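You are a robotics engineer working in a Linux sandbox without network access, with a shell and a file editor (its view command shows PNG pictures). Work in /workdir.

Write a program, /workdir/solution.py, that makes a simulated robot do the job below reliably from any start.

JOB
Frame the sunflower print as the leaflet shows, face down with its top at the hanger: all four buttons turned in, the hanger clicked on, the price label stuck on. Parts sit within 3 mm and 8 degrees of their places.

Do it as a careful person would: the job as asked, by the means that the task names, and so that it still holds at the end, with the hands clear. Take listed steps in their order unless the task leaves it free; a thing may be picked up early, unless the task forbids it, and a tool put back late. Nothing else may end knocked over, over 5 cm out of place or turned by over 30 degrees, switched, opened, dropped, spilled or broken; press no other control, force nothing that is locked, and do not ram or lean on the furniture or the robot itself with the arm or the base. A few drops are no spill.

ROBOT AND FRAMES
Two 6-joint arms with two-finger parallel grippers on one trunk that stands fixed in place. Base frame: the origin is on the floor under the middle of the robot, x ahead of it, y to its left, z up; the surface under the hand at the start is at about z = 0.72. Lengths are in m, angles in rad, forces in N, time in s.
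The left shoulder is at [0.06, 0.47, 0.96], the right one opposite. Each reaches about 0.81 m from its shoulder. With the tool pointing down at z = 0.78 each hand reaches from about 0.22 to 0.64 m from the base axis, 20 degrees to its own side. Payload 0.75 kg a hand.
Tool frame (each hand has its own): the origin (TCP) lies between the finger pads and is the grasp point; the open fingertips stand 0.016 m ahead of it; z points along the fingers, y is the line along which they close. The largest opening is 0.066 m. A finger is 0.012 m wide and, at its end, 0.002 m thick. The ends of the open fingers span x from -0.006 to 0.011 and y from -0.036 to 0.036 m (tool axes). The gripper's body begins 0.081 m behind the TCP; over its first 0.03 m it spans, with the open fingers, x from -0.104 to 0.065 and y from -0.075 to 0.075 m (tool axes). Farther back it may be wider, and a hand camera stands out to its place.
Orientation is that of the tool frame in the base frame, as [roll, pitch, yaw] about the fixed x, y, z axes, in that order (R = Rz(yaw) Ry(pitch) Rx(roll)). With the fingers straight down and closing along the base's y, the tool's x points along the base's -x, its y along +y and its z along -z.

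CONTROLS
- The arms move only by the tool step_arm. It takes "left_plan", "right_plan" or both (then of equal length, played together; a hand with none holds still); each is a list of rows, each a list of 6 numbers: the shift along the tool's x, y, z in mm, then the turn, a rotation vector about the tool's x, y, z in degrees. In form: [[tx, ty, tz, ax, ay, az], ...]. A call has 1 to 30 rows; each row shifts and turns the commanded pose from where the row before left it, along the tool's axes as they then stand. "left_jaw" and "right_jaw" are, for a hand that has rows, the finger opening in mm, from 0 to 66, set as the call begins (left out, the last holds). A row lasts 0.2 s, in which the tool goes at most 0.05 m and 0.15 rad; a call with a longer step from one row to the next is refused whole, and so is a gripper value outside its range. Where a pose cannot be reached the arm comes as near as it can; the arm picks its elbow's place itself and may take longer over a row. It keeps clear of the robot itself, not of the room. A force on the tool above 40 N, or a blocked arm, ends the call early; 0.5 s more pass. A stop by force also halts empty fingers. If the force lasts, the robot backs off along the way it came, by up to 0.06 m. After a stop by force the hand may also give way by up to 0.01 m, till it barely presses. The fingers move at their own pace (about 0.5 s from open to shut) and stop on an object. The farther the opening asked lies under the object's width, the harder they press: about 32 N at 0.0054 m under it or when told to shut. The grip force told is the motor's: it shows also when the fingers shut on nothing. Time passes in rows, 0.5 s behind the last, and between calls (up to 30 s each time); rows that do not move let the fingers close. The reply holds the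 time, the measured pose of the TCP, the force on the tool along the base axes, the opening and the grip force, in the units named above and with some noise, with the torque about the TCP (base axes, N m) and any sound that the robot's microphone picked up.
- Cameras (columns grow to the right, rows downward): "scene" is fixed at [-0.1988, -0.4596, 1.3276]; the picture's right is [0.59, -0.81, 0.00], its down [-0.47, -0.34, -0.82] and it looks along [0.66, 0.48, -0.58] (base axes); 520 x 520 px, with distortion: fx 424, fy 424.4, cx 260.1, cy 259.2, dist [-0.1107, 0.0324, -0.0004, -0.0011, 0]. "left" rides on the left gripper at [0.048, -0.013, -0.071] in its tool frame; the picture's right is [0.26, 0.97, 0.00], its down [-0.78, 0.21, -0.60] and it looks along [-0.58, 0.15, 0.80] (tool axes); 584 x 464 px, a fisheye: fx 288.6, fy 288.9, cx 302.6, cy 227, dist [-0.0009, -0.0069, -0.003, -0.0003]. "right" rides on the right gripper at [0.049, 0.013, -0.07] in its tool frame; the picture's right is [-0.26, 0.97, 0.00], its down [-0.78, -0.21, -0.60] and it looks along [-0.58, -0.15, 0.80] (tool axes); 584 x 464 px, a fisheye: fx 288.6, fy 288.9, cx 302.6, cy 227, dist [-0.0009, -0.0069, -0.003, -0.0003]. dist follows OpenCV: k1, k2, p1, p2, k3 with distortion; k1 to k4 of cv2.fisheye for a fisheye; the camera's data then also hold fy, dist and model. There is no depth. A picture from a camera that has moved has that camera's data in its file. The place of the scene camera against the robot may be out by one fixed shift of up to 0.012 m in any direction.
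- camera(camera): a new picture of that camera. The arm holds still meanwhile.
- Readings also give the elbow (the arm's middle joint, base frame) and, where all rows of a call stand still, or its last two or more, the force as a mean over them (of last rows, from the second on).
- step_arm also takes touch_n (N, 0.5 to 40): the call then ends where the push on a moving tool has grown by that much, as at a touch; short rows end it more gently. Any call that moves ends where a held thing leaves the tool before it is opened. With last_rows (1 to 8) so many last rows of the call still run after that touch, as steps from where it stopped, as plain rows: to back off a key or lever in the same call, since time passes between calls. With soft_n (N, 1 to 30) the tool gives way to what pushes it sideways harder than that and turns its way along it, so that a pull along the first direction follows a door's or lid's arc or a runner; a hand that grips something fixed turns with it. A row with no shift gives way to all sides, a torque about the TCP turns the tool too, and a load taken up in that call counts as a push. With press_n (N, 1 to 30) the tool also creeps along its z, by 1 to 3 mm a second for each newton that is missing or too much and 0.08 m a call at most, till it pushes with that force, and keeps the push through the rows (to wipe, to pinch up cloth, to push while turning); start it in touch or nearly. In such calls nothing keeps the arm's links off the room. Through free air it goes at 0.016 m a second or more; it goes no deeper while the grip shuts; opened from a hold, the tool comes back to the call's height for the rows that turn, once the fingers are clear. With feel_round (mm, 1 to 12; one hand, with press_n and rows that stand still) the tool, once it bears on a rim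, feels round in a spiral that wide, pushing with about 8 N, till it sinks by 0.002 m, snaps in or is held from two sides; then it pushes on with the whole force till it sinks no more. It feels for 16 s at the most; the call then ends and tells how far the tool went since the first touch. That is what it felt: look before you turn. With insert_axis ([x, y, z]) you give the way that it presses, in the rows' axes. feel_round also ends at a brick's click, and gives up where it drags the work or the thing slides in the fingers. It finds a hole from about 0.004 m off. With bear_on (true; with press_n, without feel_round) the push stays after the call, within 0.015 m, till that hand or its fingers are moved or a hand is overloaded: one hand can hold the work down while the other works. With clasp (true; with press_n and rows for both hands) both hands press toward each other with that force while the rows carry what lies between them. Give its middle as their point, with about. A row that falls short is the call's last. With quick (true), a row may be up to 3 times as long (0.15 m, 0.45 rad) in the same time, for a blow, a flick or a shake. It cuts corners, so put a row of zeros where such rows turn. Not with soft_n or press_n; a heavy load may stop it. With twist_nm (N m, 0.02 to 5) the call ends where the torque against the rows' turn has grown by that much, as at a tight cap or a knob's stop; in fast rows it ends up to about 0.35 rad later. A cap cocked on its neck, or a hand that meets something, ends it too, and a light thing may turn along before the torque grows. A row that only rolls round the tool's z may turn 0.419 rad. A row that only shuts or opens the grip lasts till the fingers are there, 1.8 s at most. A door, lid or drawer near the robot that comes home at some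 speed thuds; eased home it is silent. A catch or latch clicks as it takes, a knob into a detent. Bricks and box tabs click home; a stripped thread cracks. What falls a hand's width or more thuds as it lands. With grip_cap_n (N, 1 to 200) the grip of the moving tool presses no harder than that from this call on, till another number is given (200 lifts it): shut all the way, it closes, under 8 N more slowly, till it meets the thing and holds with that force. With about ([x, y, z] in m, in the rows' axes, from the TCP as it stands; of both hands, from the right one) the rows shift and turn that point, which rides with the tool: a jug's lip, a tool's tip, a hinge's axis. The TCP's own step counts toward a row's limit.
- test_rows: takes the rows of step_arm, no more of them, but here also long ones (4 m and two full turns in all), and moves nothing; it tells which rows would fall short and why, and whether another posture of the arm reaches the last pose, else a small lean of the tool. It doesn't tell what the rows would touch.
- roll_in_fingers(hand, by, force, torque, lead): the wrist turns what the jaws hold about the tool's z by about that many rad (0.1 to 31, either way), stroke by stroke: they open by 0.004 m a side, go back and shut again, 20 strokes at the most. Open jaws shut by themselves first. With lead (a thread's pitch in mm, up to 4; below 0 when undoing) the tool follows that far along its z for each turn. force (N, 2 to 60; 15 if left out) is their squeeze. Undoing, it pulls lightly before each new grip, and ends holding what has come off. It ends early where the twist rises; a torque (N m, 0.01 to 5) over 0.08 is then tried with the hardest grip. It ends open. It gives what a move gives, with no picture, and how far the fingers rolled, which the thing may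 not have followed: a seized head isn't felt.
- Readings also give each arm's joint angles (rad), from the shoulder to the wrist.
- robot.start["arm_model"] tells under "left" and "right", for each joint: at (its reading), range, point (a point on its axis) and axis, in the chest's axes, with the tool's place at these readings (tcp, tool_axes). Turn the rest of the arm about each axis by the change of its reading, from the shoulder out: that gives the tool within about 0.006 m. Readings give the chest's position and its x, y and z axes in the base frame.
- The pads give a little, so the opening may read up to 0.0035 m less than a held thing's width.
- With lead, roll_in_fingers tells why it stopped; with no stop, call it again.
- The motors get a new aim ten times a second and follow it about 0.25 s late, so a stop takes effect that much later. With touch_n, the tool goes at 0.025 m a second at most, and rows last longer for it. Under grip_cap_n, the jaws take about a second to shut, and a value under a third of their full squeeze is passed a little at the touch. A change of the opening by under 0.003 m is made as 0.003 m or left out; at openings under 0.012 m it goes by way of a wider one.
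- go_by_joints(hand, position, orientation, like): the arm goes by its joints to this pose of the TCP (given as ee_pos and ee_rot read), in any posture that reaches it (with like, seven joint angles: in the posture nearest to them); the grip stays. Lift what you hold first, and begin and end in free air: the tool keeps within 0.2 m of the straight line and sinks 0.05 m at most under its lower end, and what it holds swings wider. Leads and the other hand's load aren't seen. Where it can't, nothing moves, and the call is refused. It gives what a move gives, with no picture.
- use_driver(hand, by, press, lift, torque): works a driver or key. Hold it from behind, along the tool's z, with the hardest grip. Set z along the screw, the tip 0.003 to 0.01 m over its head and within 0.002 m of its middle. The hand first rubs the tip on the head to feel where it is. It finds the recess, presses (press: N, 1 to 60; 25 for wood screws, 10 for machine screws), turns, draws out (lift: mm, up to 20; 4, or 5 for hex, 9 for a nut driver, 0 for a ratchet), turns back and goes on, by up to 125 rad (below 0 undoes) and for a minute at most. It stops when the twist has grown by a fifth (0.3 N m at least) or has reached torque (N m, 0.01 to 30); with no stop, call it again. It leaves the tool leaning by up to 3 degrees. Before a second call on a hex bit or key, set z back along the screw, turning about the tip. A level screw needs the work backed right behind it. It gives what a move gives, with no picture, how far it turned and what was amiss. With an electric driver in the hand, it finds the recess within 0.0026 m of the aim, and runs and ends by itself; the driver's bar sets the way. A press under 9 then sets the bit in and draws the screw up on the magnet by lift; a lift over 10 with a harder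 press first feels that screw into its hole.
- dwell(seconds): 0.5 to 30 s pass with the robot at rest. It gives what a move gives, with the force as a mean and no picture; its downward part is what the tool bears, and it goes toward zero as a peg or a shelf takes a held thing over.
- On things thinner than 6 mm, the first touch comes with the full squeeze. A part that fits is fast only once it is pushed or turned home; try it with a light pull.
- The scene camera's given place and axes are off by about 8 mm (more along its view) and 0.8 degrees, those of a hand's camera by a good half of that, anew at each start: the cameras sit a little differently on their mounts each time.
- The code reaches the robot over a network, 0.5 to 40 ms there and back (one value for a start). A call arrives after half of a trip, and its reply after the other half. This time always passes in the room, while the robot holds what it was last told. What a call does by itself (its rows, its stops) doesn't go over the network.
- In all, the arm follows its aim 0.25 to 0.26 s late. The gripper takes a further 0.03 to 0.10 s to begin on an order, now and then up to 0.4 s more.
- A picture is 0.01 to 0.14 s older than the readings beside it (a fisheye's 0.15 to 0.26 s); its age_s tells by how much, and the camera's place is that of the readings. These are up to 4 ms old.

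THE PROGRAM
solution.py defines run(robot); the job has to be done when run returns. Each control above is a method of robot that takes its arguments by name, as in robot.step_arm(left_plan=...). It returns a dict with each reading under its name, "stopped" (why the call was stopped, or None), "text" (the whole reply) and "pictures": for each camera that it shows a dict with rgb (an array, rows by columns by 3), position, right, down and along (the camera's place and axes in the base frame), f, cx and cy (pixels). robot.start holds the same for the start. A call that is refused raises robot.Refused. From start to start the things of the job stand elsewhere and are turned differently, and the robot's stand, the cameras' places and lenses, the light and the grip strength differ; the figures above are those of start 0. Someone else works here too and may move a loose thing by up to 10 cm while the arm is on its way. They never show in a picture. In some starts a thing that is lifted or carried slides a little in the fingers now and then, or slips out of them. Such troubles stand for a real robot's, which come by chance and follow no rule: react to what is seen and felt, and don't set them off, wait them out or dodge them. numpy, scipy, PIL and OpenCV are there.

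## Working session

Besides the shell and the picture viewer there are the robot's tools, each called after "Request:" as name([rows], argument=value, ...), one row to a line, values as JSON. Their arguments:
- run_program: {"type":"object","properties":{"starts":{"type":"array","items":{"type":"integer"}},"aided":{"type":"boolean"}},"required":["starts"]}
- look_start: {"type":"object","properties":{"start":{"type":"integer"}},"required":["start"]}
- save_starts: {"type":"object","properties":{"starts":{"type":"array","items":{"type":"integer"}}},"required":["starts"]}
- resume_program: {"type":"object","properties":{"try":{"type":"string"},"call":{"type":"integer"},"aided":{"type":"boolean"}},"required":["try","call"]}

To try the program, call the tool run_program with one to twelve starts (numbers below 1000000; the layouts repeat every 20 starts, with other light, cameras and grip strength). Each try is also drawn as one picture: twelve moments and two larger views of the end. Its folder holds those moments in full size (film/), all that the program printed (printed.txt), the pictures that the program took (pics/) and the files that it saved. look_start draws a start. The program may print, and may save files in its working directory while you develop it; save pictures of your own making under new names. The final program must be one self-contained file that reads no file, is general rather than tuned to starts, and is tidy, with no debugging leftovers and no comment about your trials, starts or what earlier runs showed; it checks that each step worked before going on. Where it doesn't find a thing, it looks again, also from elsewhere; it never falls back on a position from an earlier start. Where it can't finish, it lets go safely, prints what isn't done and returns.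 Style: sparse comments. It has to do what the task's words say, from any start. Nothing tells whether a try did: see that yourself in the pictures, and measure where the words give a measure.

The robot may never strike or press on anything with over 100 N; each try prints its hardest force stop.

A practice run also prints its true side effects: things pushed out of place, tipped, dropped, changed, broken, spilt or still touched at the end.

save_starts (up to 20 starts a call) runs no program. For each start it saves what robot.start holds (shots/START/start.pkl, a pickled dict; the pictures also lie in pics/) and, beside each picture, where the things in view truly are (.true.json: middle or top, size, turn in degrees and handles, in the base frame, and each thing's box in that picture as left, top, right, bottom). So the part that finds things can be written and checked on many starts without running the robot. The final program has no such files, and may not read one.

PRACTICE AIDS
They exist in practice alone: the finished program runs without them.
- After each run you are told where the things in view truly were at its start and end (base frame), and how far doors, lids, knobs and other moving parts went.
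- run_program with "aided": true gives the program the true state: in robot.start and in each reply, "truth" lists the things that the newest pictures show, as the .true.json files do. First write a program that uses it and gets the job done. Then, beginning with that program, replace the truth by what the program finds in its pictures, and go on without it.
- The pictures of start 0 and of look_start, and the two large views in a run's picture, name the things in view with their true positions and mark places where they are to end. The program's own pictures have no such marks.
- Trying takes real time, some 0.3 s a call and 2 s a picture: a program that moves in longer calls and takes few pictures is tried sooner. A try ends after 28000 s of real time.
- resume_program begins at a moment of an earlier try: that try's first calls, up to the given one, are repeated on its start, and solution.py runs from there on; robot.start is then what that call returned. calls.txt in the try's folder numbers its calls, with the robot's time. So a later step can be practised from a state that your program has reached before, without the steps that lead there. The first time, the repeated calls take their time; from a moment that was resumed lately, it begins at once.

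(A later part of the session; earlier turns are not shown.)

```bash
cd /workdir; cat > n.sh <<'E'
#!/bin/bash
# n.sh run pattern
for R in /workdir/runs/$1*; do echo "== $R"; grep -E "$2" $R/notes.txt | sed "s/'centre': //; s/'foot_top_z': //; s/np.float64//g; s/  */ /g" | cut -c1-${3:-190} | tail -${4:-400}; done
E
chmod +x n.sh; ./n.sh 043 'inspect|coax|stroked|STOPPED|SHORT|SOUND|button|\] frame|best' 170
```

```text
== /workdir/runs/043_start1
[43 113s] best the frame 0.364
[45 120s] frame 0.953 [0.88, 0.88] [360.851 -22.7803 720.7155] -46.718
[54 137s] frame 0.916 [0.94, 0.94] [409.3126 1.7131 719.4485] -89.064
[67 176s] watch [0.84 0.98] [ 0.8 0.9 1.5 1.2 7. -2.1] corners [[-50.6, 72.9, 38.6], [51.4, 72.5, 39.6]] frame [410.3 0.9 720.4] -88.794
[71 179s] watch [0.8 0.98] [0.1 0.4 0.3 1.8 0.6 0.7] corners [[-54.4, 70.1, 28.2], [47.1, 70.0, 18.0]] frame [410. 1. 720.6] -88.784
[81 187s] watch [0.8 0.97] [-0.1 -0.3 -0.2 1.6 -1.3 -1.4] corners [[-54.8, 69.5, 19.9], [46.7, 69.8, 9.7]] frame [410.7 0.6 721.8] -88.692
[84 191s] watch [0.8 0.96] [-0. -0.1 0.5 -5.1 0.2 -1.7] corners [[-51.0, 74.8, 8.4], [51.0, 75.3, 8.7]] frame [416.4 -3.3 720.6] -88.786
[93 218s] inspect [1. 0.99] xy [ 0.6 -0.6] z [0.4 0.4 0.5 0.6] frame [420.5 -2. 721.7]
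[110 259s] watch [0.98 0.85] [-1.1 1.2 -0.2 5.7 -5.8 5.6] corners [[-53.3, 77.4, 50.5], [48.6, 77.4, 48.5]] frame [419.4 -1.4 718.3] -90.369
[114 262s] watch [0.95 0.93] [ -1.7 -0.6 -3.1 19.1 -30.8 -2.6] corners [[-49.0, 73.2, 24.8], [52.5, 72.2, 34.3]] frame [419.6 -0.3 718.3] -90.306
[125 272s] watch [0.92 0.94] [ -0.3 0. -2.5 27.4 -19.4 -5. ] corners [[-47.2, 73.9, 15.1], [54.3, 72.5, 24.4]] frame [419.6 -1.2 718.1] -90.287
[128 276s] watch [0.96 0.81] [ 0.5 1.7 -1.2 4.1 -0.5 6.4] corners [[-53.0, 78.0, 15.6], [48.9, 76.5, 15.0]] frame [422.8 1.4 718.4] -89.909
[138 308s] inspect [1. 0.83] xy [0.5 0.1] z [1.4 1.4 0.8 0.8] frame [424.8 1.7 720.5]
[153 341s] watch [0.99 1. ] [ 0.1 2.3 0.5 10.1 9.8 3.2] corners [[-48.9, 75.6, 43.8], [53.1, 74.6, 45.3]] frame [424.3 1.4 720.8] -89.450
[157 344s] watch [0.98 1. ] [ 0.3 -0.6 0.6 1.6 -1.4 -1.8] corners [[-54.7, 71.3, 28.7], [46.7, 71.4, 18.4]] frame [424.3 1.3 720.5] -89.475
[160 346s] watch [0.91 1. ] [-0.1 -0.2 -0.4 6. -4.1 -2.2] corners [[-54.0, 70.5, 21.6], [47.5, 70.3, 11.1]] frame [424.5 1.3 720.2] -89.375
[163 349s] watch [0.94 1. ] [-0.2 0.4 0.4 -0.3 1.8 2.5] corners [[-49.9, 75.0, 11.6], [52.1, 75.3, 12.3]] frame [429.5 -2.9 719.9] -89.843
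[172 377s] inspect [0.92 1. ] xy [ 0.1 -0.7] z [0.2 0.1 7.3 7.4] frame [431.5 -4. 722.4]
[176 392s] coax [0.0063 1. 0. ] 0.908
[177 394s] stroked [ 1.0039 -46.5889 15.7666] [ 0.0949 -46.6259 15.7027]
[185 424s] inspect [0.99 1. ] xy [-0.2 -0.2] z [-0.2 0.7 1.1 0.2] frame [431.5 -4.1 722.2]
[200 463s] watch [0.99 0.74] [ -2.9 -5.3 0.6 5.7 -8.8 -25.2] corners [[-56.0, 81.5, 49.3], [45.9, 84.5, 46.1]] frame [430.2 -3.7 718.3] -91.373
[203 465s] watch [0.99 0.86] [-0.6 -0.4 0.5 0.8 2.7 3.1] corners [[-47.6, 70.0, 19.5], [54.1, 70.2, 27.5]] frame [430.1 -3.7 717.8] -91.359
[207 468s] watch [0.97 0.83] [-0.6 0.2 0.1 0.8 1.2 -2.6] corners [[-46.8, 70.1, 12.2], [54.9, 70.5, 20.3]] frame [430. -3.5 717.8] -91.316
[210 471s] watch [0.8 0.79] [ -0.2 2.1 -1.8 30.2 -4.3 -12.8] corners [[-53.4, 75.5, 17.1], [48.6, 76.4, 15.4]] frame [435. 0.2 718.6] -91.235
[220 504s] inspect [0.94 0.95] xy [-1.7 -1.2] z [ 3.1 -0.1 4.7 7.9] frame [437.1 -0.3 720.5]
[231 526s] coax [0.6466 0.7629 0. ] 0.694
[232 529s] stroked [ 7.7538 -58.0251 17.3056] [ 9.1678 -58.7155 16.3011]
[240 558s] inspect [0.92 1. ] xy [-0.6 -0.1] z [ 4.3 -0.4 -0.1 4.6] frame [437.1 0.7 720.8]
[243 565s] coax [0.9981 0.0616 0. ] 0.378
[244 568s] stroked [-32.9812 1.4081 17.5351] [-32.9876 0.8692 14.8843]
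[252 596s] inspect [0.96 1. ] xy [ 0.8 -0. ] z [ 0.6 -0.5 -0.9 0.2] frame [436.5 0.1 721.4]
[253 602s] best the top button 0.587
[255 607s] frame 0.928 [0.98, 0.99] [438.046 -0.3539 720.2172] -90.946
[255 607s] button top 1.000 -1.562 true 0.000
[266 624s] frame 0.959 [0.6, 0.6] [434.6023 6.7595 720.0852] -85.236
[266 624s] button top 0.999 88.017 true 90.000
[268 634s] best the right button 0.395
[270 640s] frame 0.974 [0.41, 0.41] [432.983 4.767 720.4902] -85.419
[270 640s] button right 0.981 0.539 true 0.000
[282 658s] frame 0.912 [0.87, 0.87] [427.4948 4.5821 720.8515] -78.798
[282 658s] button right 1.000 92.502 true 89.700
[283 665s] best the left button 0.489
[285 671s] frame 0.909 [0.46, 0.46] [427.3544 5.2031 721.4918] -78.639
[285 671s] button left 1.000 0.674 true 0.000
[301 693s] frame 0.918 [0.45, 0.38] [432.518 3.2949 722.0836] -73.386
[301 693s] button left 1.000 91.890 true 90.000
[303 701s] best the bottom button -0.364
== /workdir/runs/043_start17
[39 99s] best the frame 0.363
[41 106s] frame 0.928 [0.89, 0.89] [448.8391 -50.4971 720.4523] -65.725
[51 124s] frame 0.915 [0.94, 0.94] [409.5801 0.5861 719.6156] -89.631
[64 165s] watch [0.83 0.75] [ 0.6 -0.1 -0.8 4. 29. 6.1] corners [[-52.0, 76.0, 38.4], [50.0, 76.9, 40.9]] frame [409.9 0.7 720.8] -89.547
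[73 172s] watch [0.79 0.85] [-1.3 0.7 0.6 -8.8 -3.6 -2. ] corners [[-55.7, 69.0, 28.7], [45.6, 68.7, 17.5]] frame [410.1 0.6 720.8] -89.466
[84 182s] watch [0.83 0.85] [-0.1 -0.3 0.3 -3.3 -2.4 -0.5] corners [[-53.7, 68.8, 19.8], [47.8, 69.2, 10.0]] frame [410.5 0.4 720.9] -89.399
[87 185s] watch [0.82 0.9 ] [-0.6 0.6 0.1 -0.5 2. -4.6] corners [[-51.3, 74.9, 5.2], [50.7, 76.4, 5.9]] frame [415.5 -2.7 721. ] -90.169
[96 212s] inspect [0.97 1. ] xy [ 0.6 -0.2] z [0.8 0.7 0.5 0.6] frame [418.2 -0.4 720.6]
[109 244s] watch [0.97 0.91] [ -0. 1.5 -1. -17.5 0.8 0.6] corners [[-51.5, 75.4, 45.4], [50.5, 75.6, 45.9]] frame [417.9 -0.9 719.9] -91.468
[114 249s] watch [0.94 0.81] [ -0.6 -0. -1.3 3.7 -23.6 -5. ] corners [[-47.9, 71.2, 21.2], [53.6, 70.3, 31.0]] frame [417.7 -0.3 720.8] -91.365
[125 258s] watch [0.91 0.8 ] [ -0.1 -0.3 -0.9 18.8 -15.2 1.3] corners [[-48.3, 71.3, 11.6], [53.1, 70.3, 22.5]] frame [418.1 -0.5 720.3] -91.450
[128 261s] watch [0.86 0.96] [ 0.2 0.6 -0.8 13. 6.5 2.8] corners [[-52.2, 78.2, 12.2], [49.8, 76.7, 12.4]] frame [421.8 2.2 720.2] -90.575
[136 285s] inspect [0.98 0.86] xy [ 0.1 -0.2] z [1.4 1.7 1.6 1.2] frame [423.1 2. 720.5]
[149 315s] watch [0.97 1. ] [ 2.9 -3.8 0.1 9. 9.1 56.7] corners [[-45.5, 82.2, 41.3], [56.3, 77.8, 45.4]] frame [422.2 2.3 721.2] -90.757
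[152 317s] watch [0.96 1. ] [-0. -0.6 0.8 -0.1 -0.4 -5. ] corners [[-55.0, 70.3, 29.7], [46.5, 70.6, 19.3]] frame [422.2 2.2 720.4] -90.773
[156 320s] watch [0.95 1. ] [-0. -0.2 -0.5 3.9 -1.8 -0.6] corners [[-54.2, 70.5, 21.6], [47.2, 70.0, 10.7]] frame [422.4 2.1 720.7] -90.743
[159 324s] watch [0.93 0.97] [ 0.4 0.1 0.2 -2. -1.3 1.6] corners [[-50.3, 75.0, 10.8], [51.7, 75.3, 10.8]] frame [426.9 -1.8 720.7] -91.177
[168 350s] inspect [0.88 1. ] xy [-0. -0.8] z [0. 0.9 7.6 6.7] frame [426.8 -1.2 721. ]
[175 367s] coax [-0.1056 0.9944 0. ] 0.339
[176 370s] stroked [ -1.7877 -47.7127 15.3994] [ -1.5265 -46.7249 15.5718]
[184 399s] inspect [0.87 1. ] xy [ 0.4 -0. ] z [0.5 1. 1.7 1.1] frame [426.1 -0.8 720.6]
[203 446s] watch [0.92 0.87] [ -1.8 -0. 0.5 -2.9 -15.4 11.9] corners [[-52.1, 76.3, 44.6], [49.9, 74.1, 44.0]] frame [427.1 -1.1 720.2] -91.349
[209 452s] watch [0.88 0.89] [ 0.5 0.1 1.3 -5.3 15.2 -3.7] corners [[-46.5, 68.1, 16.8], [55.0, 69.3, 26.6]] frame [427.3 -1.3 719.9] -91.362
[220 460s] watch [0.89 0.87] [ 0.1 0.1 -0. 0.8 -0.4 -2.3] corners [[-48.3, 70.3, 13.1], [53.4, 70.9, 21.3]] frame [426.9 -2.2 719. ] -91.374
[223 464s] watch [0.93 0.68] [ 0.4 -0.3 -0.8 21.8 0.1 1.3] corners [[-52.1, 76.1, 12.7], [49.9, 76.2, 13.3]] frame [431.4 1.6 719.7] -91.264
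[233 496s] inspect [0.88 0.47] xy [ 0.1 -0.5] z [ 9.6 -1. -1.5 9.1] frame [432.8 2.6 720.9]
[243 509s] coax [1. 0.0014 0. ] 3.878
[244 512s] stroked [-36.5641 1.7008 31.3138] [-32.5637 0.0097 20.9874]
[252 539s] inspect [0.88 0.46] xy [-0. -0.6] z [ 7. -0.7 -1.2 6.5] frame [432.9 2.7 720.3]
[262 552s] coax [0.9999 0.0151 0. ] 6.912
[263 555s] stroked [-40.4617 1.5525 31.9154] [-32.7762 0.2004 17.0611]
[271 582s] inspect [0.88 0.46] xy [-0.1 -0.4] z [ 5.5 -0.7 -1.3 4.9] frame [433. 2.8 720.4]
[281 596s] coax [ 0.9991 -0.0434 0. ] 8.615
[282 598s] stroked [-41.124 2.0291 32.0775] [-32.8889 -0.6223 14.5333]
[290 625s] inspect [0.86 0.47] xy [-0.1 -0.4] z [ 4.3 -0.6 -1.4 3.6] frame [433.6 2.7 720.1]
[300 639s] coax [ 0.9976 -0.0696 0. ] 10.244
[301 641s] stroked [-42.0473 1.7321 32.2985] [-32.9806 -0.992 13.3521]
[315 685s] best the top button 0.577
[317 691s] frame 0.760 [0.79, 0.79] [432.9121 2.4996 720.1264] -92.312
[317 691s] button top 0.999 0.703 true 0.000
[325 705s] frame 0.537 [0.4, 0.4] [429.595 10.2216 721.0984] -86.546
== /workdir/runs/043_start6
[40 109s] best the frame 0.294
[42 116s] frame 0.841 [0.87, 0.87] [448.5593 -82.1775 720.1049] -28.542
[59 143s] frame 0.915 [0.93, 0.93] [408.9599 -2.1121 719.8206] -89.363
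[75 186s] watch [0.85 0.78] [-0.8 -0.3 0.9 -8. 5.8 -6.6] corners [[-53.5, 74.9, 38.8], [48.5, 75.3, 38.8]] frame [408. -3.1 720.1] -89.288
[78 189s] watch [0.82 0.93] [-0.2 0.5 0. 0.5 -1.2 0.2] corners [[-47.3, 69.4, 19.0], [54.2, 69.4, 29.3]] frame [407.7 -2.6 720.1] -89.333
[89 198s] watch [0.81 0.91] [-0.4 -0.4 -0. 1.1 -0.5 -0.6] corners [[-48.0, 70.2, 9.6], [53.4, 71.2, 20.4]] frame [407.8 -2.7 720.1] -89.355
[92 202s] watch [0.85 0.92] [ 0.4 0.3 0.4 2.6 2.7 -4.7] corners [[-51.6, 74.9, 5.0], [50.4, 75.6, 5.0]] frame [412.8 0.9 720.2] -89.445
[101 228s] inspect [0.99 1. ] xy [-0.1 -0.2] z [0.6 1. 0.7 0.3] frame [416. 6.3 719.3]
[115 260s] watch [0.98 0.89] [ 0.6 1.1 0.4 -19. 3. -1.4] corners [[-51.7, 74.6, 41.2], [50.3, 75.2, 41.0]] frame [415.5 5.1 719.7] -91.241
[121 265s] watch [0.94 0.77] [ -1. -0.6 -1.8 20.7 -24.4 -5.8] corners [[-55.4, 72.3, 35.7], [45.5, 71.5, 20.9]] frame [415.7 4.6 719.9] -91.217
[128 270s] watch [0.94 0.79] [ 0. 0.3 -0.1 0.9 -0.5 3.8] corners [[-54.2, 70.2, 21.7], [47.1, 70.0, 9.2]] frame [415.5 5.1 719.4] -91.236
[131 274s] watch [0.87 0.84] [ 0.4 -0.8 2.5 -13. -11. -11.3] corners [[-51.6, 76.0, 15.5], [50.3, 76.0, 12.5]] frame [418.3 2.5 715.8] -90.718
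[139 298s] inspect [1. 0.84] xy [ 0.1 -0. ] z [1.6 1.5 1.1 1.2] frame [421.3 3.3 720.3]
[155 330s] watch [0.97 0.47] [-0.5 -0.2 -0.5 4.2 2.3 4.5] corners [[-53.2, 77.8, 45.9], [48.8, 77.6, 45.3]] frame [420.3 2.6 720.6] -91.137
[161 336s] watch [0.93 0.42] [ 0.1 -0.2 0.3 0.6 1.7 -7.6] corners [[-55.7, 69.8, 29.5], [45.7, 70.4, 18.2]] frame [420. 2.5 720.2] -91.062
[166 339s] watch [0.92 0.37] [-0.1 0.1 -0.2 7.3 -1.3 -4.9] corners [[-55.0, 70.5, 21.4], [46.4, 70.9, 10.7]] frame [420.1 2.3 720. ] -91.079
[169 343s] watch [0.91 0.46] [ 0. 0.1 -0.3 0.8 -3.1 -3.2] corners [[-50.4, 75.0, 11.1], [51.6, 75.9, 11.0]] frame [425.1 -1.6 720.1] -91.461
[178 370s] inspect [0.91 1. ] xy [-0. -0.7] z [0.5 0.5 7.1 7. ] frame [425.9 0.1 719.6]
[184 386s] coax [-0.0028 1. 0. ] 0.483
[185 389s] stroked [ -0.3636 -47.6273 16.508 ] [ -0.0423 -46.651 15.4918]
[193 418s] inspect [0.99 1. ] xy [0.2 0.7] z [0.7 0.6 0.8 0.8] frame [425.9 0.1 719.3]
[211 459s] watch [0.97 0.81] [ -0.5 0.4 -0.9 2.6 -24.9 4.8] corners [[-53.5, 76.8, 45.8], [48.5, 75.0, 43.7]] frame [426.1 -1.8 719.8] -91.607
[216 463s] watch [0.96 0.86] [ 0.9 0.6 2.6 -14.9 25. -0.9] corners [[-45.4, 67.5, 16.9], [56.2, 68.1, 26.1]] frame [425.3 -2.4 718.5] -91.492
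[227 472s] watch [0.94 0.85] [-0.6 -0.1 -0.1 3. 4.6 -1.7] corners [[-48.3, 70.3, 13.1], [53.3, 70.9, 21.4]] frame [425.7 -1.8 719.1] -91.436
[230 476s] watch [0.89 0.68] [-0.3 -0.7 -0. 6.8 2.8 1.8] corners [[-52.2, 76.1, 12.6], [49.8, 75.8, 12.9]] frame [430.5 1. 718.5] -91.129
[240 509s] inspect [0.9 0.44] xy [-0.1 -0.2] z [ 7.5 -0.1 -2.5 5.1] frame [430.8 1.8 720.1]
[243 516s] coax [ 0.9649 -0.2627 0. ] 0.561
[244 519s] stroked [-34.9153 -1.6171 22.7725] [-33.2767 -3.7299 18.0969]
[252 546s] inspect [0.94 0.81] xy [-4.7 -0.7] z [5. 4.7 4.4 4.8] frame [431.1 1.5 720. ]
[254 552s] coax [0.9973 0.074 0. ] 0.490
[255 556s] stroked [-36.8179 1.7024 22.3228] [-33.1957 1.0302 15.4642]
[263 584s] inspect [0.93 0.97] xy [2.3 0.2] z [5. 4.6 4.3 4.7] frame [430.9 2.1 720.1]
[273 597s] coax [-0.9571 -0.2898 0. ] 3.297
[274 600s] stroked [20.3222 1.4219 22.4172] [23.4469 -4.0652 14.0603]
[281 626s] inspect [0.95 0.8 ] xy [-5.1 1.7] z [5. 4.8 4.6 4.7] frame [431. 1.9 720. ]
[291 640s] coax [ 0.9395 -0.3427 0. ] 3.903
[292 643s] stroked [-37.9454 -2.5698 21.9873] [-34.0108 -4.8023 14.41 ]
[297 665s] best the top button 0.589
[299 671s] frame 0.429 [0.75, 0.75] [430.6372 2.681 719.3951] -91.258
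```

```bash
cd /workdir && ls && wc -l src/*.py dev/*.py && cat build.sh && cat src/a_geom.py src/b_arm.py
```

```text
__pycache__
build.sh
dev
devlib.py
err13.pkl
fake.py
kept.py
lib.py
n.sh
notes.sh
pics
runs
shots
solution.py
src
src_v1
start0
t1.py
t10.py
t11.py
t12.py
t13.py
t14.py
t15.py
t16.py
t17.py
t18.py
t19.py
t2.py
t20.py
t21.py
t22.py
t23.py
t24.py
t25.py
t26.py
t27.py
t3.py
t4.py
t5.py
t6.py
t7.py
t8.py
t9.py
tile.py
truth.py
v
   133 src/a_geom.py
   324 src/b_arm.py
   251 src/c_vision.py
   245 src/d_things.py
   222 src/e_job.py
   246 src/f_sheets.py
    62 src/g_buttons.py
   158 src/h_hanger.py
   131 src/i_label.py
    94 dev/base.py
    34 dev/cam.py
    95 dev/dbg.py
    23 dev/e1.py
    38 dev/e2.py
    21 dev/e3.py
    22 dev/e4.py
    48 dev/edge.py
    18 dev/full.py
     9 dev/s1.py
    27 dev/s10.py
     5 dev/s11.py
    31 dev/s12.py
    26 dev/s13.py
    10 dev/s14.py
    35 dev/s15.py
    24 dev/s16.py
     8 dev/s17.py
    14 dev/s2.py
    21 dev/s3.py
    14 dev/s4.py
    18 dev/s5.py
    11 dev/s6.py
    18 dev/s7.py
    13 dev/s8.py
    16 dev/s9.py
  2465 total
#!/bin/bash
# build.sh [experiment]
cd /workdir
if [ -n "$1" ]; then cat src/[a-y]*.py dev/dbg.py dev/$1.py > solution.py; else cat src/[a-z]*.py > solution.py; fi
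python -m py_compile solution.py
"""Frame the sunflower print with two arms, guided by the cameras on their hands."""
import itertools

import cv2
import numpy as np
from scipy.sparse.csgraph import dijkstra
from scipy.spatial import cKDTree
from scipy.spatial.transform import Rotation

MM = 0.001
DEG = np.pi / 180
TABLE = 0.72
X, Y, Z = np.eye(3)


class Trouble(Exception):
    """A step did not go as it should."""


# ---------------------------------------------------------------- geometry

def length(v):
    return np.linalg.norm(v, axis=-1)


def unit(v):
    v = np.asarray(v, float)
    return v / (length(v)[..., None] + 1e-12)


def pose(R=np.eye(3), p=(0, 0, 0)):
    T = np.eye(4)
    T[:3, :3], T[:3, 3] = R, p
    return T


def shift(x=0.0, y=0.0, z=0.0):
    return pose(p=(x, y, z))


def turn(vector):
    return pose(Rotation.from_rotvec(vector).as_matrix())


def flat(x, y, yaw, z=TABLE):
    return shift(x, y, z) @ turn(Z * yaw)


def yaw_of(T):
    return np.arctan2(T[1, 0], T[0, 0])


def wrap(angle):
    return (angle + np.pi) % (2 * np.pi) - np.pi


def facing(z, y, p=(0, 0, 0)):
    z = unit(z)
    x = unit(np.cross(y, z))
    return pose(np.c_[x, np.cross(z, x), z], p)


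def heading(azimuth, elevation):
    return np.array([np.cos(azimuth) * np.cos(elevation), np.sin(azimuth) * np.cos(elevation), np.sin(elevation)])


def inv(T):
    return pose(T[:3, :3].T, -T[:3, :3].T @ T[:3, 3])


def apply(T, P):
    return np.asarray(P, float) @ T[:3, :3].T + T[:3, 3]


def nudge(T, step):
    return T @ shift(*step[:3]) @ turn(step[3:])


def change(A, B):
    D = inv(A) @ B
    return np.r_[D[:3, 3], Rotation.from_matrix(D[:3, :3]).as_rotvec()]


def between(poses, step):
    """Poses at even steps along straight lines through the given ones."""
    way = []
    for a, b in zip(poses, poses[1:]):
        whole = change(a, b)
        n = int(max(length(whole[:3]), 0.15 * length(whole[3:])) / step) + 1
        way += [nudge(a, whole * (k + 1) / n) for k in range(n)]
    return way


def about(point, vector):
    return shift(*point) @ turn(vector) @ shift(*-np.asarray(point))


def adjoint(T):
    R = T[:3, :3]
    return np.block([[R, np.cross(T[:3, 3], R.T).T], [np.zeros((3, 3)), R]])


def spin(axis, angle):
    i, j = (axis + 1) % 3, (axis + 2) % 3
    R = np.zeros(np.shape(angle) + (3, 3))
    R[..., axis, axis] = 1
    R[..., i, i] = R[..., j, j] = np.cos(angle)
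    R[..., j, i], R[..., i, j] = np.sin(angle), -np.sin(angle)
    return R


def slab(near, far):
    """Corners of a solid between two sections (z, x0, x1, y0, y1) given in mm."""
    return MM * np.array([[[(x, y, s[0]) for y in s[3:5]] for x in s[1:3]] for s in (near, far)])


def block(x0, x1, y0, y1, z0, z1):
    return slab((z0, x0, x1, y0, y1), (z1, x0, x1, y0, y1))


def skin(solid, step):
    """Points spread over the surface of a solid."""
    counts = [int(np.ceil(length(np.diff(solid, axis=k)).max() / step)) + 1 for k in range(3)]
    weights = [np.linspace((1, 0), (0, 1), n) for n in counts]
    points = np.einsum('ia,jb,kc,abcx->ijkx', *weights, solid)
    outer = np.ones(counts, bool)
    outer[1:-1, 1:-1, 1:-1] = False
    return points[outer]


def outside(solid, P):
    """How far points lie outside an upright block."""
    return np.maximum(solid[0, 0, 0] - P, P - solid[1, 1, 1]).max(-1)


# ---------------------------------------------------------------- the arms

UPPER, CRANK, FORE, HAND = np.hypot(0.3, 0.06), np.arctan2(0.06, 0.3), 0.3, 0.2
LOWEST = np.array([-2.0, -1.7, 0.6, -2.98, 0.25, -2.98])
HIGHEST = np.array([2.0, 1.15, 2.95, 2.98, 2.12, 2.98])
EFFORT = np.array([1.0, 1.0, 1.0, 0.5, 0.5, 0.3])
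PULSE_GAIN = np.array([0.4, 0.8, 0.5, 0.35, 0.35, 0.35])
PULSE_FLOOR = np.array([1.2, 1.3, 1.5, 0.4, 0.4, 0.4])
STIFFNESS = np.array([200.0, 200.0, 250.0, 45.0, 60.0, 10.0])
OPEN = 66 * MM
TIP = MM * np.array([4.0, 0.0, 16.0])

FINGER = [(16, -1.5, 9.5, 0, 2), (-26, -17, 17, 3, 20), (-55, -26, 33, 6, 31), (-81, -26, 33, 6, 42)]
PALM = [block(-32, 32, -75, 75, -115, -81), block(-104, 0, -28, 28, -150, -81),
        block(0, 66, -38, 38, -140, -72), block(-35, 35, -40, 40, -215, -115)]
FOREARM = block(-32, 32, -42, 42, -30, 300)
BLINKERS = [block(-26, 12, 31, 75, -40, 17), block(-26, 12, -75, -31, -40, 17)]
PEDESTAL = block(-75, 75, -75, 75, -240, 40)
DECK = block(-400, 182, -700, 700, 600, 842)


def hand_solids(gap):
    finger = [slab(a, b) + Y * gap / 2 for a, b in zip(FINGER, FINGER[1:])]
    return finger + [part * (1, -1, 1) for part in finger] + PALM


def lowest(T):
    """Midway between the fingertips' corners that lie lowest in this pose."""
    return TIP - X * 5.5 * MM * np.clip(20 * T[2, 0], -1, 1)


def links(shoulder, q):
    """Place and axes of forearm and hand, for one set of joint angles or for many."""
    q = np.moveaxis(np.asarray(q), -1, 0)
    base = spin(2, q[0])
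    elbow = shoulder + UPPER * (base @ spin(1, q[1] + CRANK))[..., 2]
    fore = base @ spin(1, q[1] + q[2])
    hand = fore @ spin(2, q[3]) @ spin(1, q[4]) @ spin(2, q[5])
    return fore, elbow, hand, elbow + FORE * fore[..., 2] + HAND * hand[..., 2]


def forward(shoulder, q):
    return pose(*links(shoulder, q)[2:])


def backward(shoulder, T):
    w = T[:3, 3] - HAND * T[:3, 2] - shoulder
    bend = np.arccos(np.clip((w @ w - UPPER ** 2 - FORE ** 2) / (2 * UPPER * FORE), -1, 1))
    lean = np.arctan2(np.hypot(w[0], w[1]), w[2]) - np.arctan2(FORE * np.sin(bend), UPPER + FORE * np.cos(bend))
    swing = np.arctan2(w[1], w[0])
    M = (spin(2, swing) @ spin(1, lean + bend)).T @ T[:3, :3]
    return np.array([swing, lean - CRANK, bend + CRANK, np.arctan2(M[1, 2], M[0, 2]),
                     np.arccos(np.clip(M[2, 2], -1, 1)), np.arctan2(M[2, 1], -M[2, 0])])


def leeway(q):
    return np.minimum(q - LOWEST, HIGHEST - q).min(-1)


class Arm:
    """One arm. Poses are those of the real fingers: the readings corrected by what the camera has shown."""

    def __init__(self, robot, side, things):
        self.robot, self.side, self.things = robot, side, things
        self.sign = 1 if side == 'left' else -1
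        self.shoulder = np.array([0.06, 0.47 * self.sign, 0.96])
        self.offset, self.fingers = np.zeros(6), np.eye(4)
        self.bias, self.floor = np.zeros(6), np.zeros((2, 6))
        self.other = self.load = self.outline = None
        self.gain, self.balanced = np.ones(3), False
        self.jaw, self.sounds = OPEN, ''
        self.read(robot.start)
        self.lens = inv(self.told) @ camera_pose(robot.start['pictures'][side])
        self.mount = self.lens.copy()
        self.aim = self.told

    def read(self, reply):
        side = self.side
        self.told = pose(Rotation.from_euler('xyz', reply[side + '_ee_rot']).as_matrix(), reply[side + '_ee_pos'])
        self.raw = backward(self.shoulder, self.told)
        self.gap = reply[side + '_finger_gap']
        self.force = np.array(reply.get(side + '_mean force', reply[side + '_ft_force']))

    @property
    def q(self):
        return self.raw + self.offset

    @property
    def pose(self):
        return self.at(self.q)

    def at(self, q):
        return forward(self.shoulder, q) @ self.fingers

    def joints(self, T):
        return backward(self.shoulder, T @ inv(self.fingers))

    def solids(self):
        fore, elbow = links(self.shoulder, self.q)[:2]
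        return [apply(self.pose, part) for part in hand_solids(self.gap)] + [apply(pose(fore, elbow), FOREARM)]

    def clearance(self, Q, skip=(), jaw=None, load=None):
        """Least distance of arm and load from the room and the other arm, for each set of joint angles."""
        fore, elbow, hand, tcp = links(self.shoulder, np.atleast_2d(Q))
        local = [skin(part, 0.025) for part in hand_solids(self.jaw if jaw is None else jaw)]
        thing, grip = load or self.load or (None, None)
        if thing:
            local += [apply(grip, skin(part, 0.025)) for part in thing.solids]
        local = apply(self.fingers, np.concatenate(local))
        P = np.concatenate([local @ hand.transpose(0, 2, 1) + tcp[:, None],
                            skin(FOREARM, 0.05) @ fore.transpose(0, 2, 1) + elbow[:, None]], 1).astype(np.float32)
        room = P[..., 2].min(1) - TABLE
        blocks = [(t.pose, part) for t in self.things if t.known and t is not thing and t not in skip
                  for part in t.bulk]
        blocks += [(pose(p=arm.shoulder), PEDESTAL) for arm in (self, self.other)] + [(shift(), DECK)]
        for T, part in blocks:
            room = np.minimum(room, outside(part, apply(inv(T), P)).min(1))
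        rival = cKDTree(np.concatenate([skin(part, 0.025) for part in self.other.solids()]))
        return np.minimum(room, rival.query(P, distance_upper_bound=0.08)[0].min(1) - 0.015)

    def sync(self):
        """Make the commanded pose a known one."""
        for x, z in ((0, 0), (10, 10), (-10, 10), (20, 30)):
            T = shift(x * MM, 0, z * MM) @ forward(self.shoulder, self.raw - self.drag(self.q)[0])
            try:
                self.hear(self.robot.go_by_joints(hand=self.side, position=T[:3, 3].tolist(),
                                                  orientation=Rotation.from_matrix(T[:3, :3]).as_euler('xyz').tolist()))
            except self.robot.Refused:
                continue
            self.aim = T
            return
        raise Trouble('the %s arm is stuck' % self.side)

    def hear(self, reply):
        self.read(reply)
        self.other.read(reply)
        self.sounds += ''.join(line for line in reply['text'].splitlines() if line.startswith('heard'))

    def play(self, aims, jaw=None, **options):
        """Send joint aims as rows. Tells whether all of them ran."""
        self.jaw = self.jaw if jaw is None else jaw
        rows, poses = [], [self.aim]
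        for q in aims:
            last = poses[-1]
            whole = change(last, forward(self.shoulder, q - self.offset))
            parts = int(max(length(whole[:3]) / 0.048, length(whole[3:]) / 0.145)) + 1
            poses += [nudge(last, whole * (k + 1) / parts) for k in range(parts)]
        for a, b in zip(poses, poses[1:]):
            rows.append((change(a, b) / np.repeat([MM, DEG], 3)).tolist())
        for k in range(0, len(rows), 30):
            reply = self.robot.step_arm(**{self.side + '_plan': rows[k:k + 30], self.side + '_jaw': self.jaw / MM},
                                        **options)
            self.hear(reply)
            self.aim = poses[min(k + 30, len(rows))]
            if reply['stopped'] or 'out of reach' in reply['text']:
                self.sync()
                return False
        return True

    def drag(self, q):
        """How far the joints sag past their aims at these angles, and how far friction holds them back."""
        fore, _, hand, tcp = links(np.zeros(3), q)
        reach, lever = length((tcp - 0.1 * hand[:, 2])[:2]), np.cross(hand[:, 2], -Z)
        sag = [-1.4, 60 * reach - 2, 3, 10 * lever @ fore[:, 2], 6 * lever @ fore @ spin(2, q[3])[:, 1], 0]
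        return MM * np.array(sag) + self.bias, MM * np.array([2.5, 7 + 28 * reach, 6.8, 1.8, 3.3, 2.5])

    def follow(self, path, jaw=None, free=True, **options):
        """Run through joint angles, each aim led by the friction that the joint has to overcome."""
        path = np.array([self.q] + list(path))
        ahead = path[np.minimum(np.arange(1, len(path)) + 1, len(path) - 1)]
        behind = path[np.maximum(np.arange(1, len(path)) - 3, 0)]
        lead = np.tanh((ahead - behind) / (3 * MM))
        sag, friction = np.moveaxis([self.drag(q) for q in path[1:]], 1, 0)
        aims = path[1:] - sag + friction * lead
        done = self.play(list(aims) + [aims[-1], path[-1] - sag[-1]], jaw, **options)
        if done and free:
            self.bias += 0.4 * np.clip(self.q - path[-1], -0.012, 0.012) * np.abs(lead[-1])
        return done

    def line(self, goal, step=0.01, jaw=None, **options):
        return self.through(between([self.pose, goal], step), jaw, **options)

    def through(self, poses, jaw=None, **options):
        path = np.array([self.joints(T) for T in poses])
        if leeway(path).min() < -0.07 or np.abs(np.diff([self.q, *path], axis=0)).max() > 0.6:
            raise Trouble('the %s arm cannot follow that line' % self.side)
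        return self.follow(path, jaw, **options)

    def jacobian(self, point=TIP):
        q = self.q
        return np.array([apply(self.at(q + 1e-4 * e), point) - apply(self.at(q), point) for e in np.eye(6)]).T / 1e-4

    def strain(self, force):
        """How far the joints' aims must lie past their angles for the fingertips to push with that force."""
        give = force @ self.jacobian() / STIFFNESS
        return give + np.clip(give, -self.drag(self.q)[1], self.drag(self.q)[1])

    def press(self, forces):
        """Push down where the fingertips rest, harder and harder until something snaps."""
        rest = self.q - self.drag(self.q)[0]
        self.sounds = ''
        for force in forces:
            if not self.play([rest + self.strain(-Z * force)] * 5) or self.sounds:
                break
        self.play([rest] * 2)

    def grip(self, jaw, rows=3):
        self.play([self.q - self.drag(self.q)[0]] * rows, jaw)

    def settle(self, goal, point=TIP, within=0.5 * MM, tries=8):
        """Work a point of the hand onto its place by short pulses, which move a sticking joint a little."""
        for _ in range(tries):
            q, miss = self.q, apply(goal, point) - apply(self.pose, point)
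            wrist = (self.joints(goal) - q)[3:]
            wrist[np.abs(wrist) < 6 * MM] = 0
            if length(miss) < within and not wrist.any():
                break
            J = self.jacobian(point)
            want = np.r_[np.linalg.solve(J[:, :3], miss - J[:, 3:] @ wrist), wrist]
            step = np.clip(want, -0.02, 0.02) * (np.abs(want) * length(J.T) > within / 2.5)
            step[3:] = np.clip(wrist, -0.02, 0.02)
            way, (sag, friction) = ((step > 0).astype(int), np.arange(6)), self.drag(q)
            pulse = np.sign(step) * np.maximum(PULSE_FLOOR * friction + self.floor[way], 0) + step / PULSE_GAIN
            if not self.play([q - sag + pulse, q - sag + step]):
                break
            short = np.abs(step) - (self.q - q) * np.sign(step)
            self.floor[way] = np.clip(self.floor[way] + np.clip(0.5 * short / PULSE_GAIN, -0.004, 0.004), -0.012, 0.012)
        return length(apply(goal, point) - apply(self.pose, point))

    def route(self, goal, margin, skip=()):
        """Corners of a free way in joint space, from a roadmap whose edges are checked on demand."""
        ends = np.array([self.q, goal])
        slack = np.maximum(margin - self.clearance(ends, skip) + 2 * MM, 0)

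        def free(a, b):
            Q = np.linspace(a, b, int(length((b - a) * EFFORT) / 0.03) + 3)
            near = np.exp(-length((Q[:, None] - ends) * EFFORT) / 0.15) @ slack
            return (self.clearance(Q, skip) > margin - near).all()

        if free(*ends):
            return ends
        random = np.random.default_rng(0)
        for spread in (0.25, 0.5, 0.9):
            mix = random.uniform(size=(150, 1))
            nodes = mix * ends[0] + (1 - mix) * ends[1] + random.normal(size=(150, 6)) * spread
            nodes = nodes[leeway(nodes) > 0]
            nodes = np.r_[ends, nodes[self.clearance(nodes, skip) > margin + 0.01]]
            cost = length((nodes[:, None] - nodes) * EFFORT) + 0.1
            cost[0, 1] = cost[1, 0] = np.inf
            sound = set()
            for _ in range(120):
                far, before = dijkstra(cost, indices=1, return_predecessors=True)
                if np.isinf(far[0]):
                    break
                way = [0]
                while way[-1] != 1:
                    way.append(before[way[-1]])
                for a, b in zip(way, way[1:]):
                    if (a, b) not in sound and not free(nodes[a], nodes[b]):
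                        cost[a, b] = cost[b, a] = np.inf
                        break
                    sound.add((a, b))
                else:
                    return nodes[way]
        raise Trouble('no free way for the %s arm' % self.side)

    def travel(self, goal, jaw=None, margin=0.02, skip=()):
        self.jaw = self.jaw if jaw is None else jaw
        if leeway(goal) < -0.05:
            raise Trouble('the %s arm cannot reach that far' % self.side)
        for _ in range(2):
            corners = self.route(goal, margin, skip)
            path, pace = [], 0.07 if self.load else 0.1
            for a, b in zip(corners, corners[1:]):
                n = int(length((b - a) * np.maximum(EFFORT, 0.8)) / pace * 1.25) + 2
                s = np.arange(1, n + 1) / n
                path += list(a + (s - 0.1 * np.sin(2 * np.pi * s))[:, None] * (b - a))
            if self.follow(path) or np.abs(self.q - goal).max() < 0.06:
                return
        raise Trouble('the %s arm was stopped on its way' % self.side)

    def ease(self, poses, skip=(), jaw=None, load=None, margin=0.008):
        """How comfortably the arm passes through these poses; below zero if it cannot."""
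        Q = np.array([self.joints(T) for T in poses])
        spare = leeway(Q).min()
        if spare < 0 or np.abs(np.diff(Q, axis=0)).max(initial=0) > 1.5:
            return -1.0
        room = self.clearance(Q, skip, jaw, load).min() - margin
        return min(spare, 0.5) + 15 * min(room, 0.02) if room > 0 else room

    def look(self):
        return View(self, self.robot.camera(camera=self.side)['pictures'][self.side])

    def vantage(self, points, azimuth, elevation, distance, roll=None, skip=(), margin=0.02):
        """Joint angles from which the camera has a free view of some points, as nearly from that direction as can be."""
        camera = inv(self.fingers) @ self.mount
        sight = inv(facing(SIGHT, Y, camera[:3, 3]))
        points = np.atleast_2d(points)
        middle, wanted, now = points.mean(0), heading(azimuth, elevation), self.q
        rival = cKDTree(np.concatenate([skin(part, 0.025) for part in self.other.solids()]))
        options = []
        for da, de, far in itertools.product((0, -20, 20, -45, 45, -80, 80), (0, -12, 12, -25), (1, 1.25, 1.6)):
            way = heading(azimuth + da * DEG, elevation + de * DEG)
            eye = middle + way * distance * far
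            if rival.query(np.linspace(eye, middle + 0.04 * way, 12))[0].min() < 0.02:
                continue
            for angle in np.arange(0, 360, 30) * DEG:
                T = facing(-way, heading(angle, 0), eye) @ sight
                q = self.joints(T)
                if leeway(q) > 0:
                    rays = unit(apply(inv(T @ camera), points))
                    hidden = shadowed(apply(inv(T), points), camera[:3, 3], BLINKERS)
                    hidden |= (rays[:, 2] < 0.6) | (np.abs(rays[:, 1]) > 0.65)
                    cost = 2.5 * length(way - wanted) + 1.5 * (far - 1) + 3 * max(0.25 - leeway(q), 0) + 4 * hidden.mean()
                    cost += 0.15 * length((q - now) * EFFORT) + (0 if roll is None else 0.3 * abs(q[5] - roll))
                    options.append((cost, q))
        Q = np.array([q for _, q in sorted(options, key=lambda option: option[0])])
        for k in range(0, len(Q), 40):
            free = self.clearance(Q[k:k + 40], skip) > margin
            if free.any():
                return Q[k + free.argmax()]
        raise Trouble('the %s camera finds no place to look from' % self.side)
```

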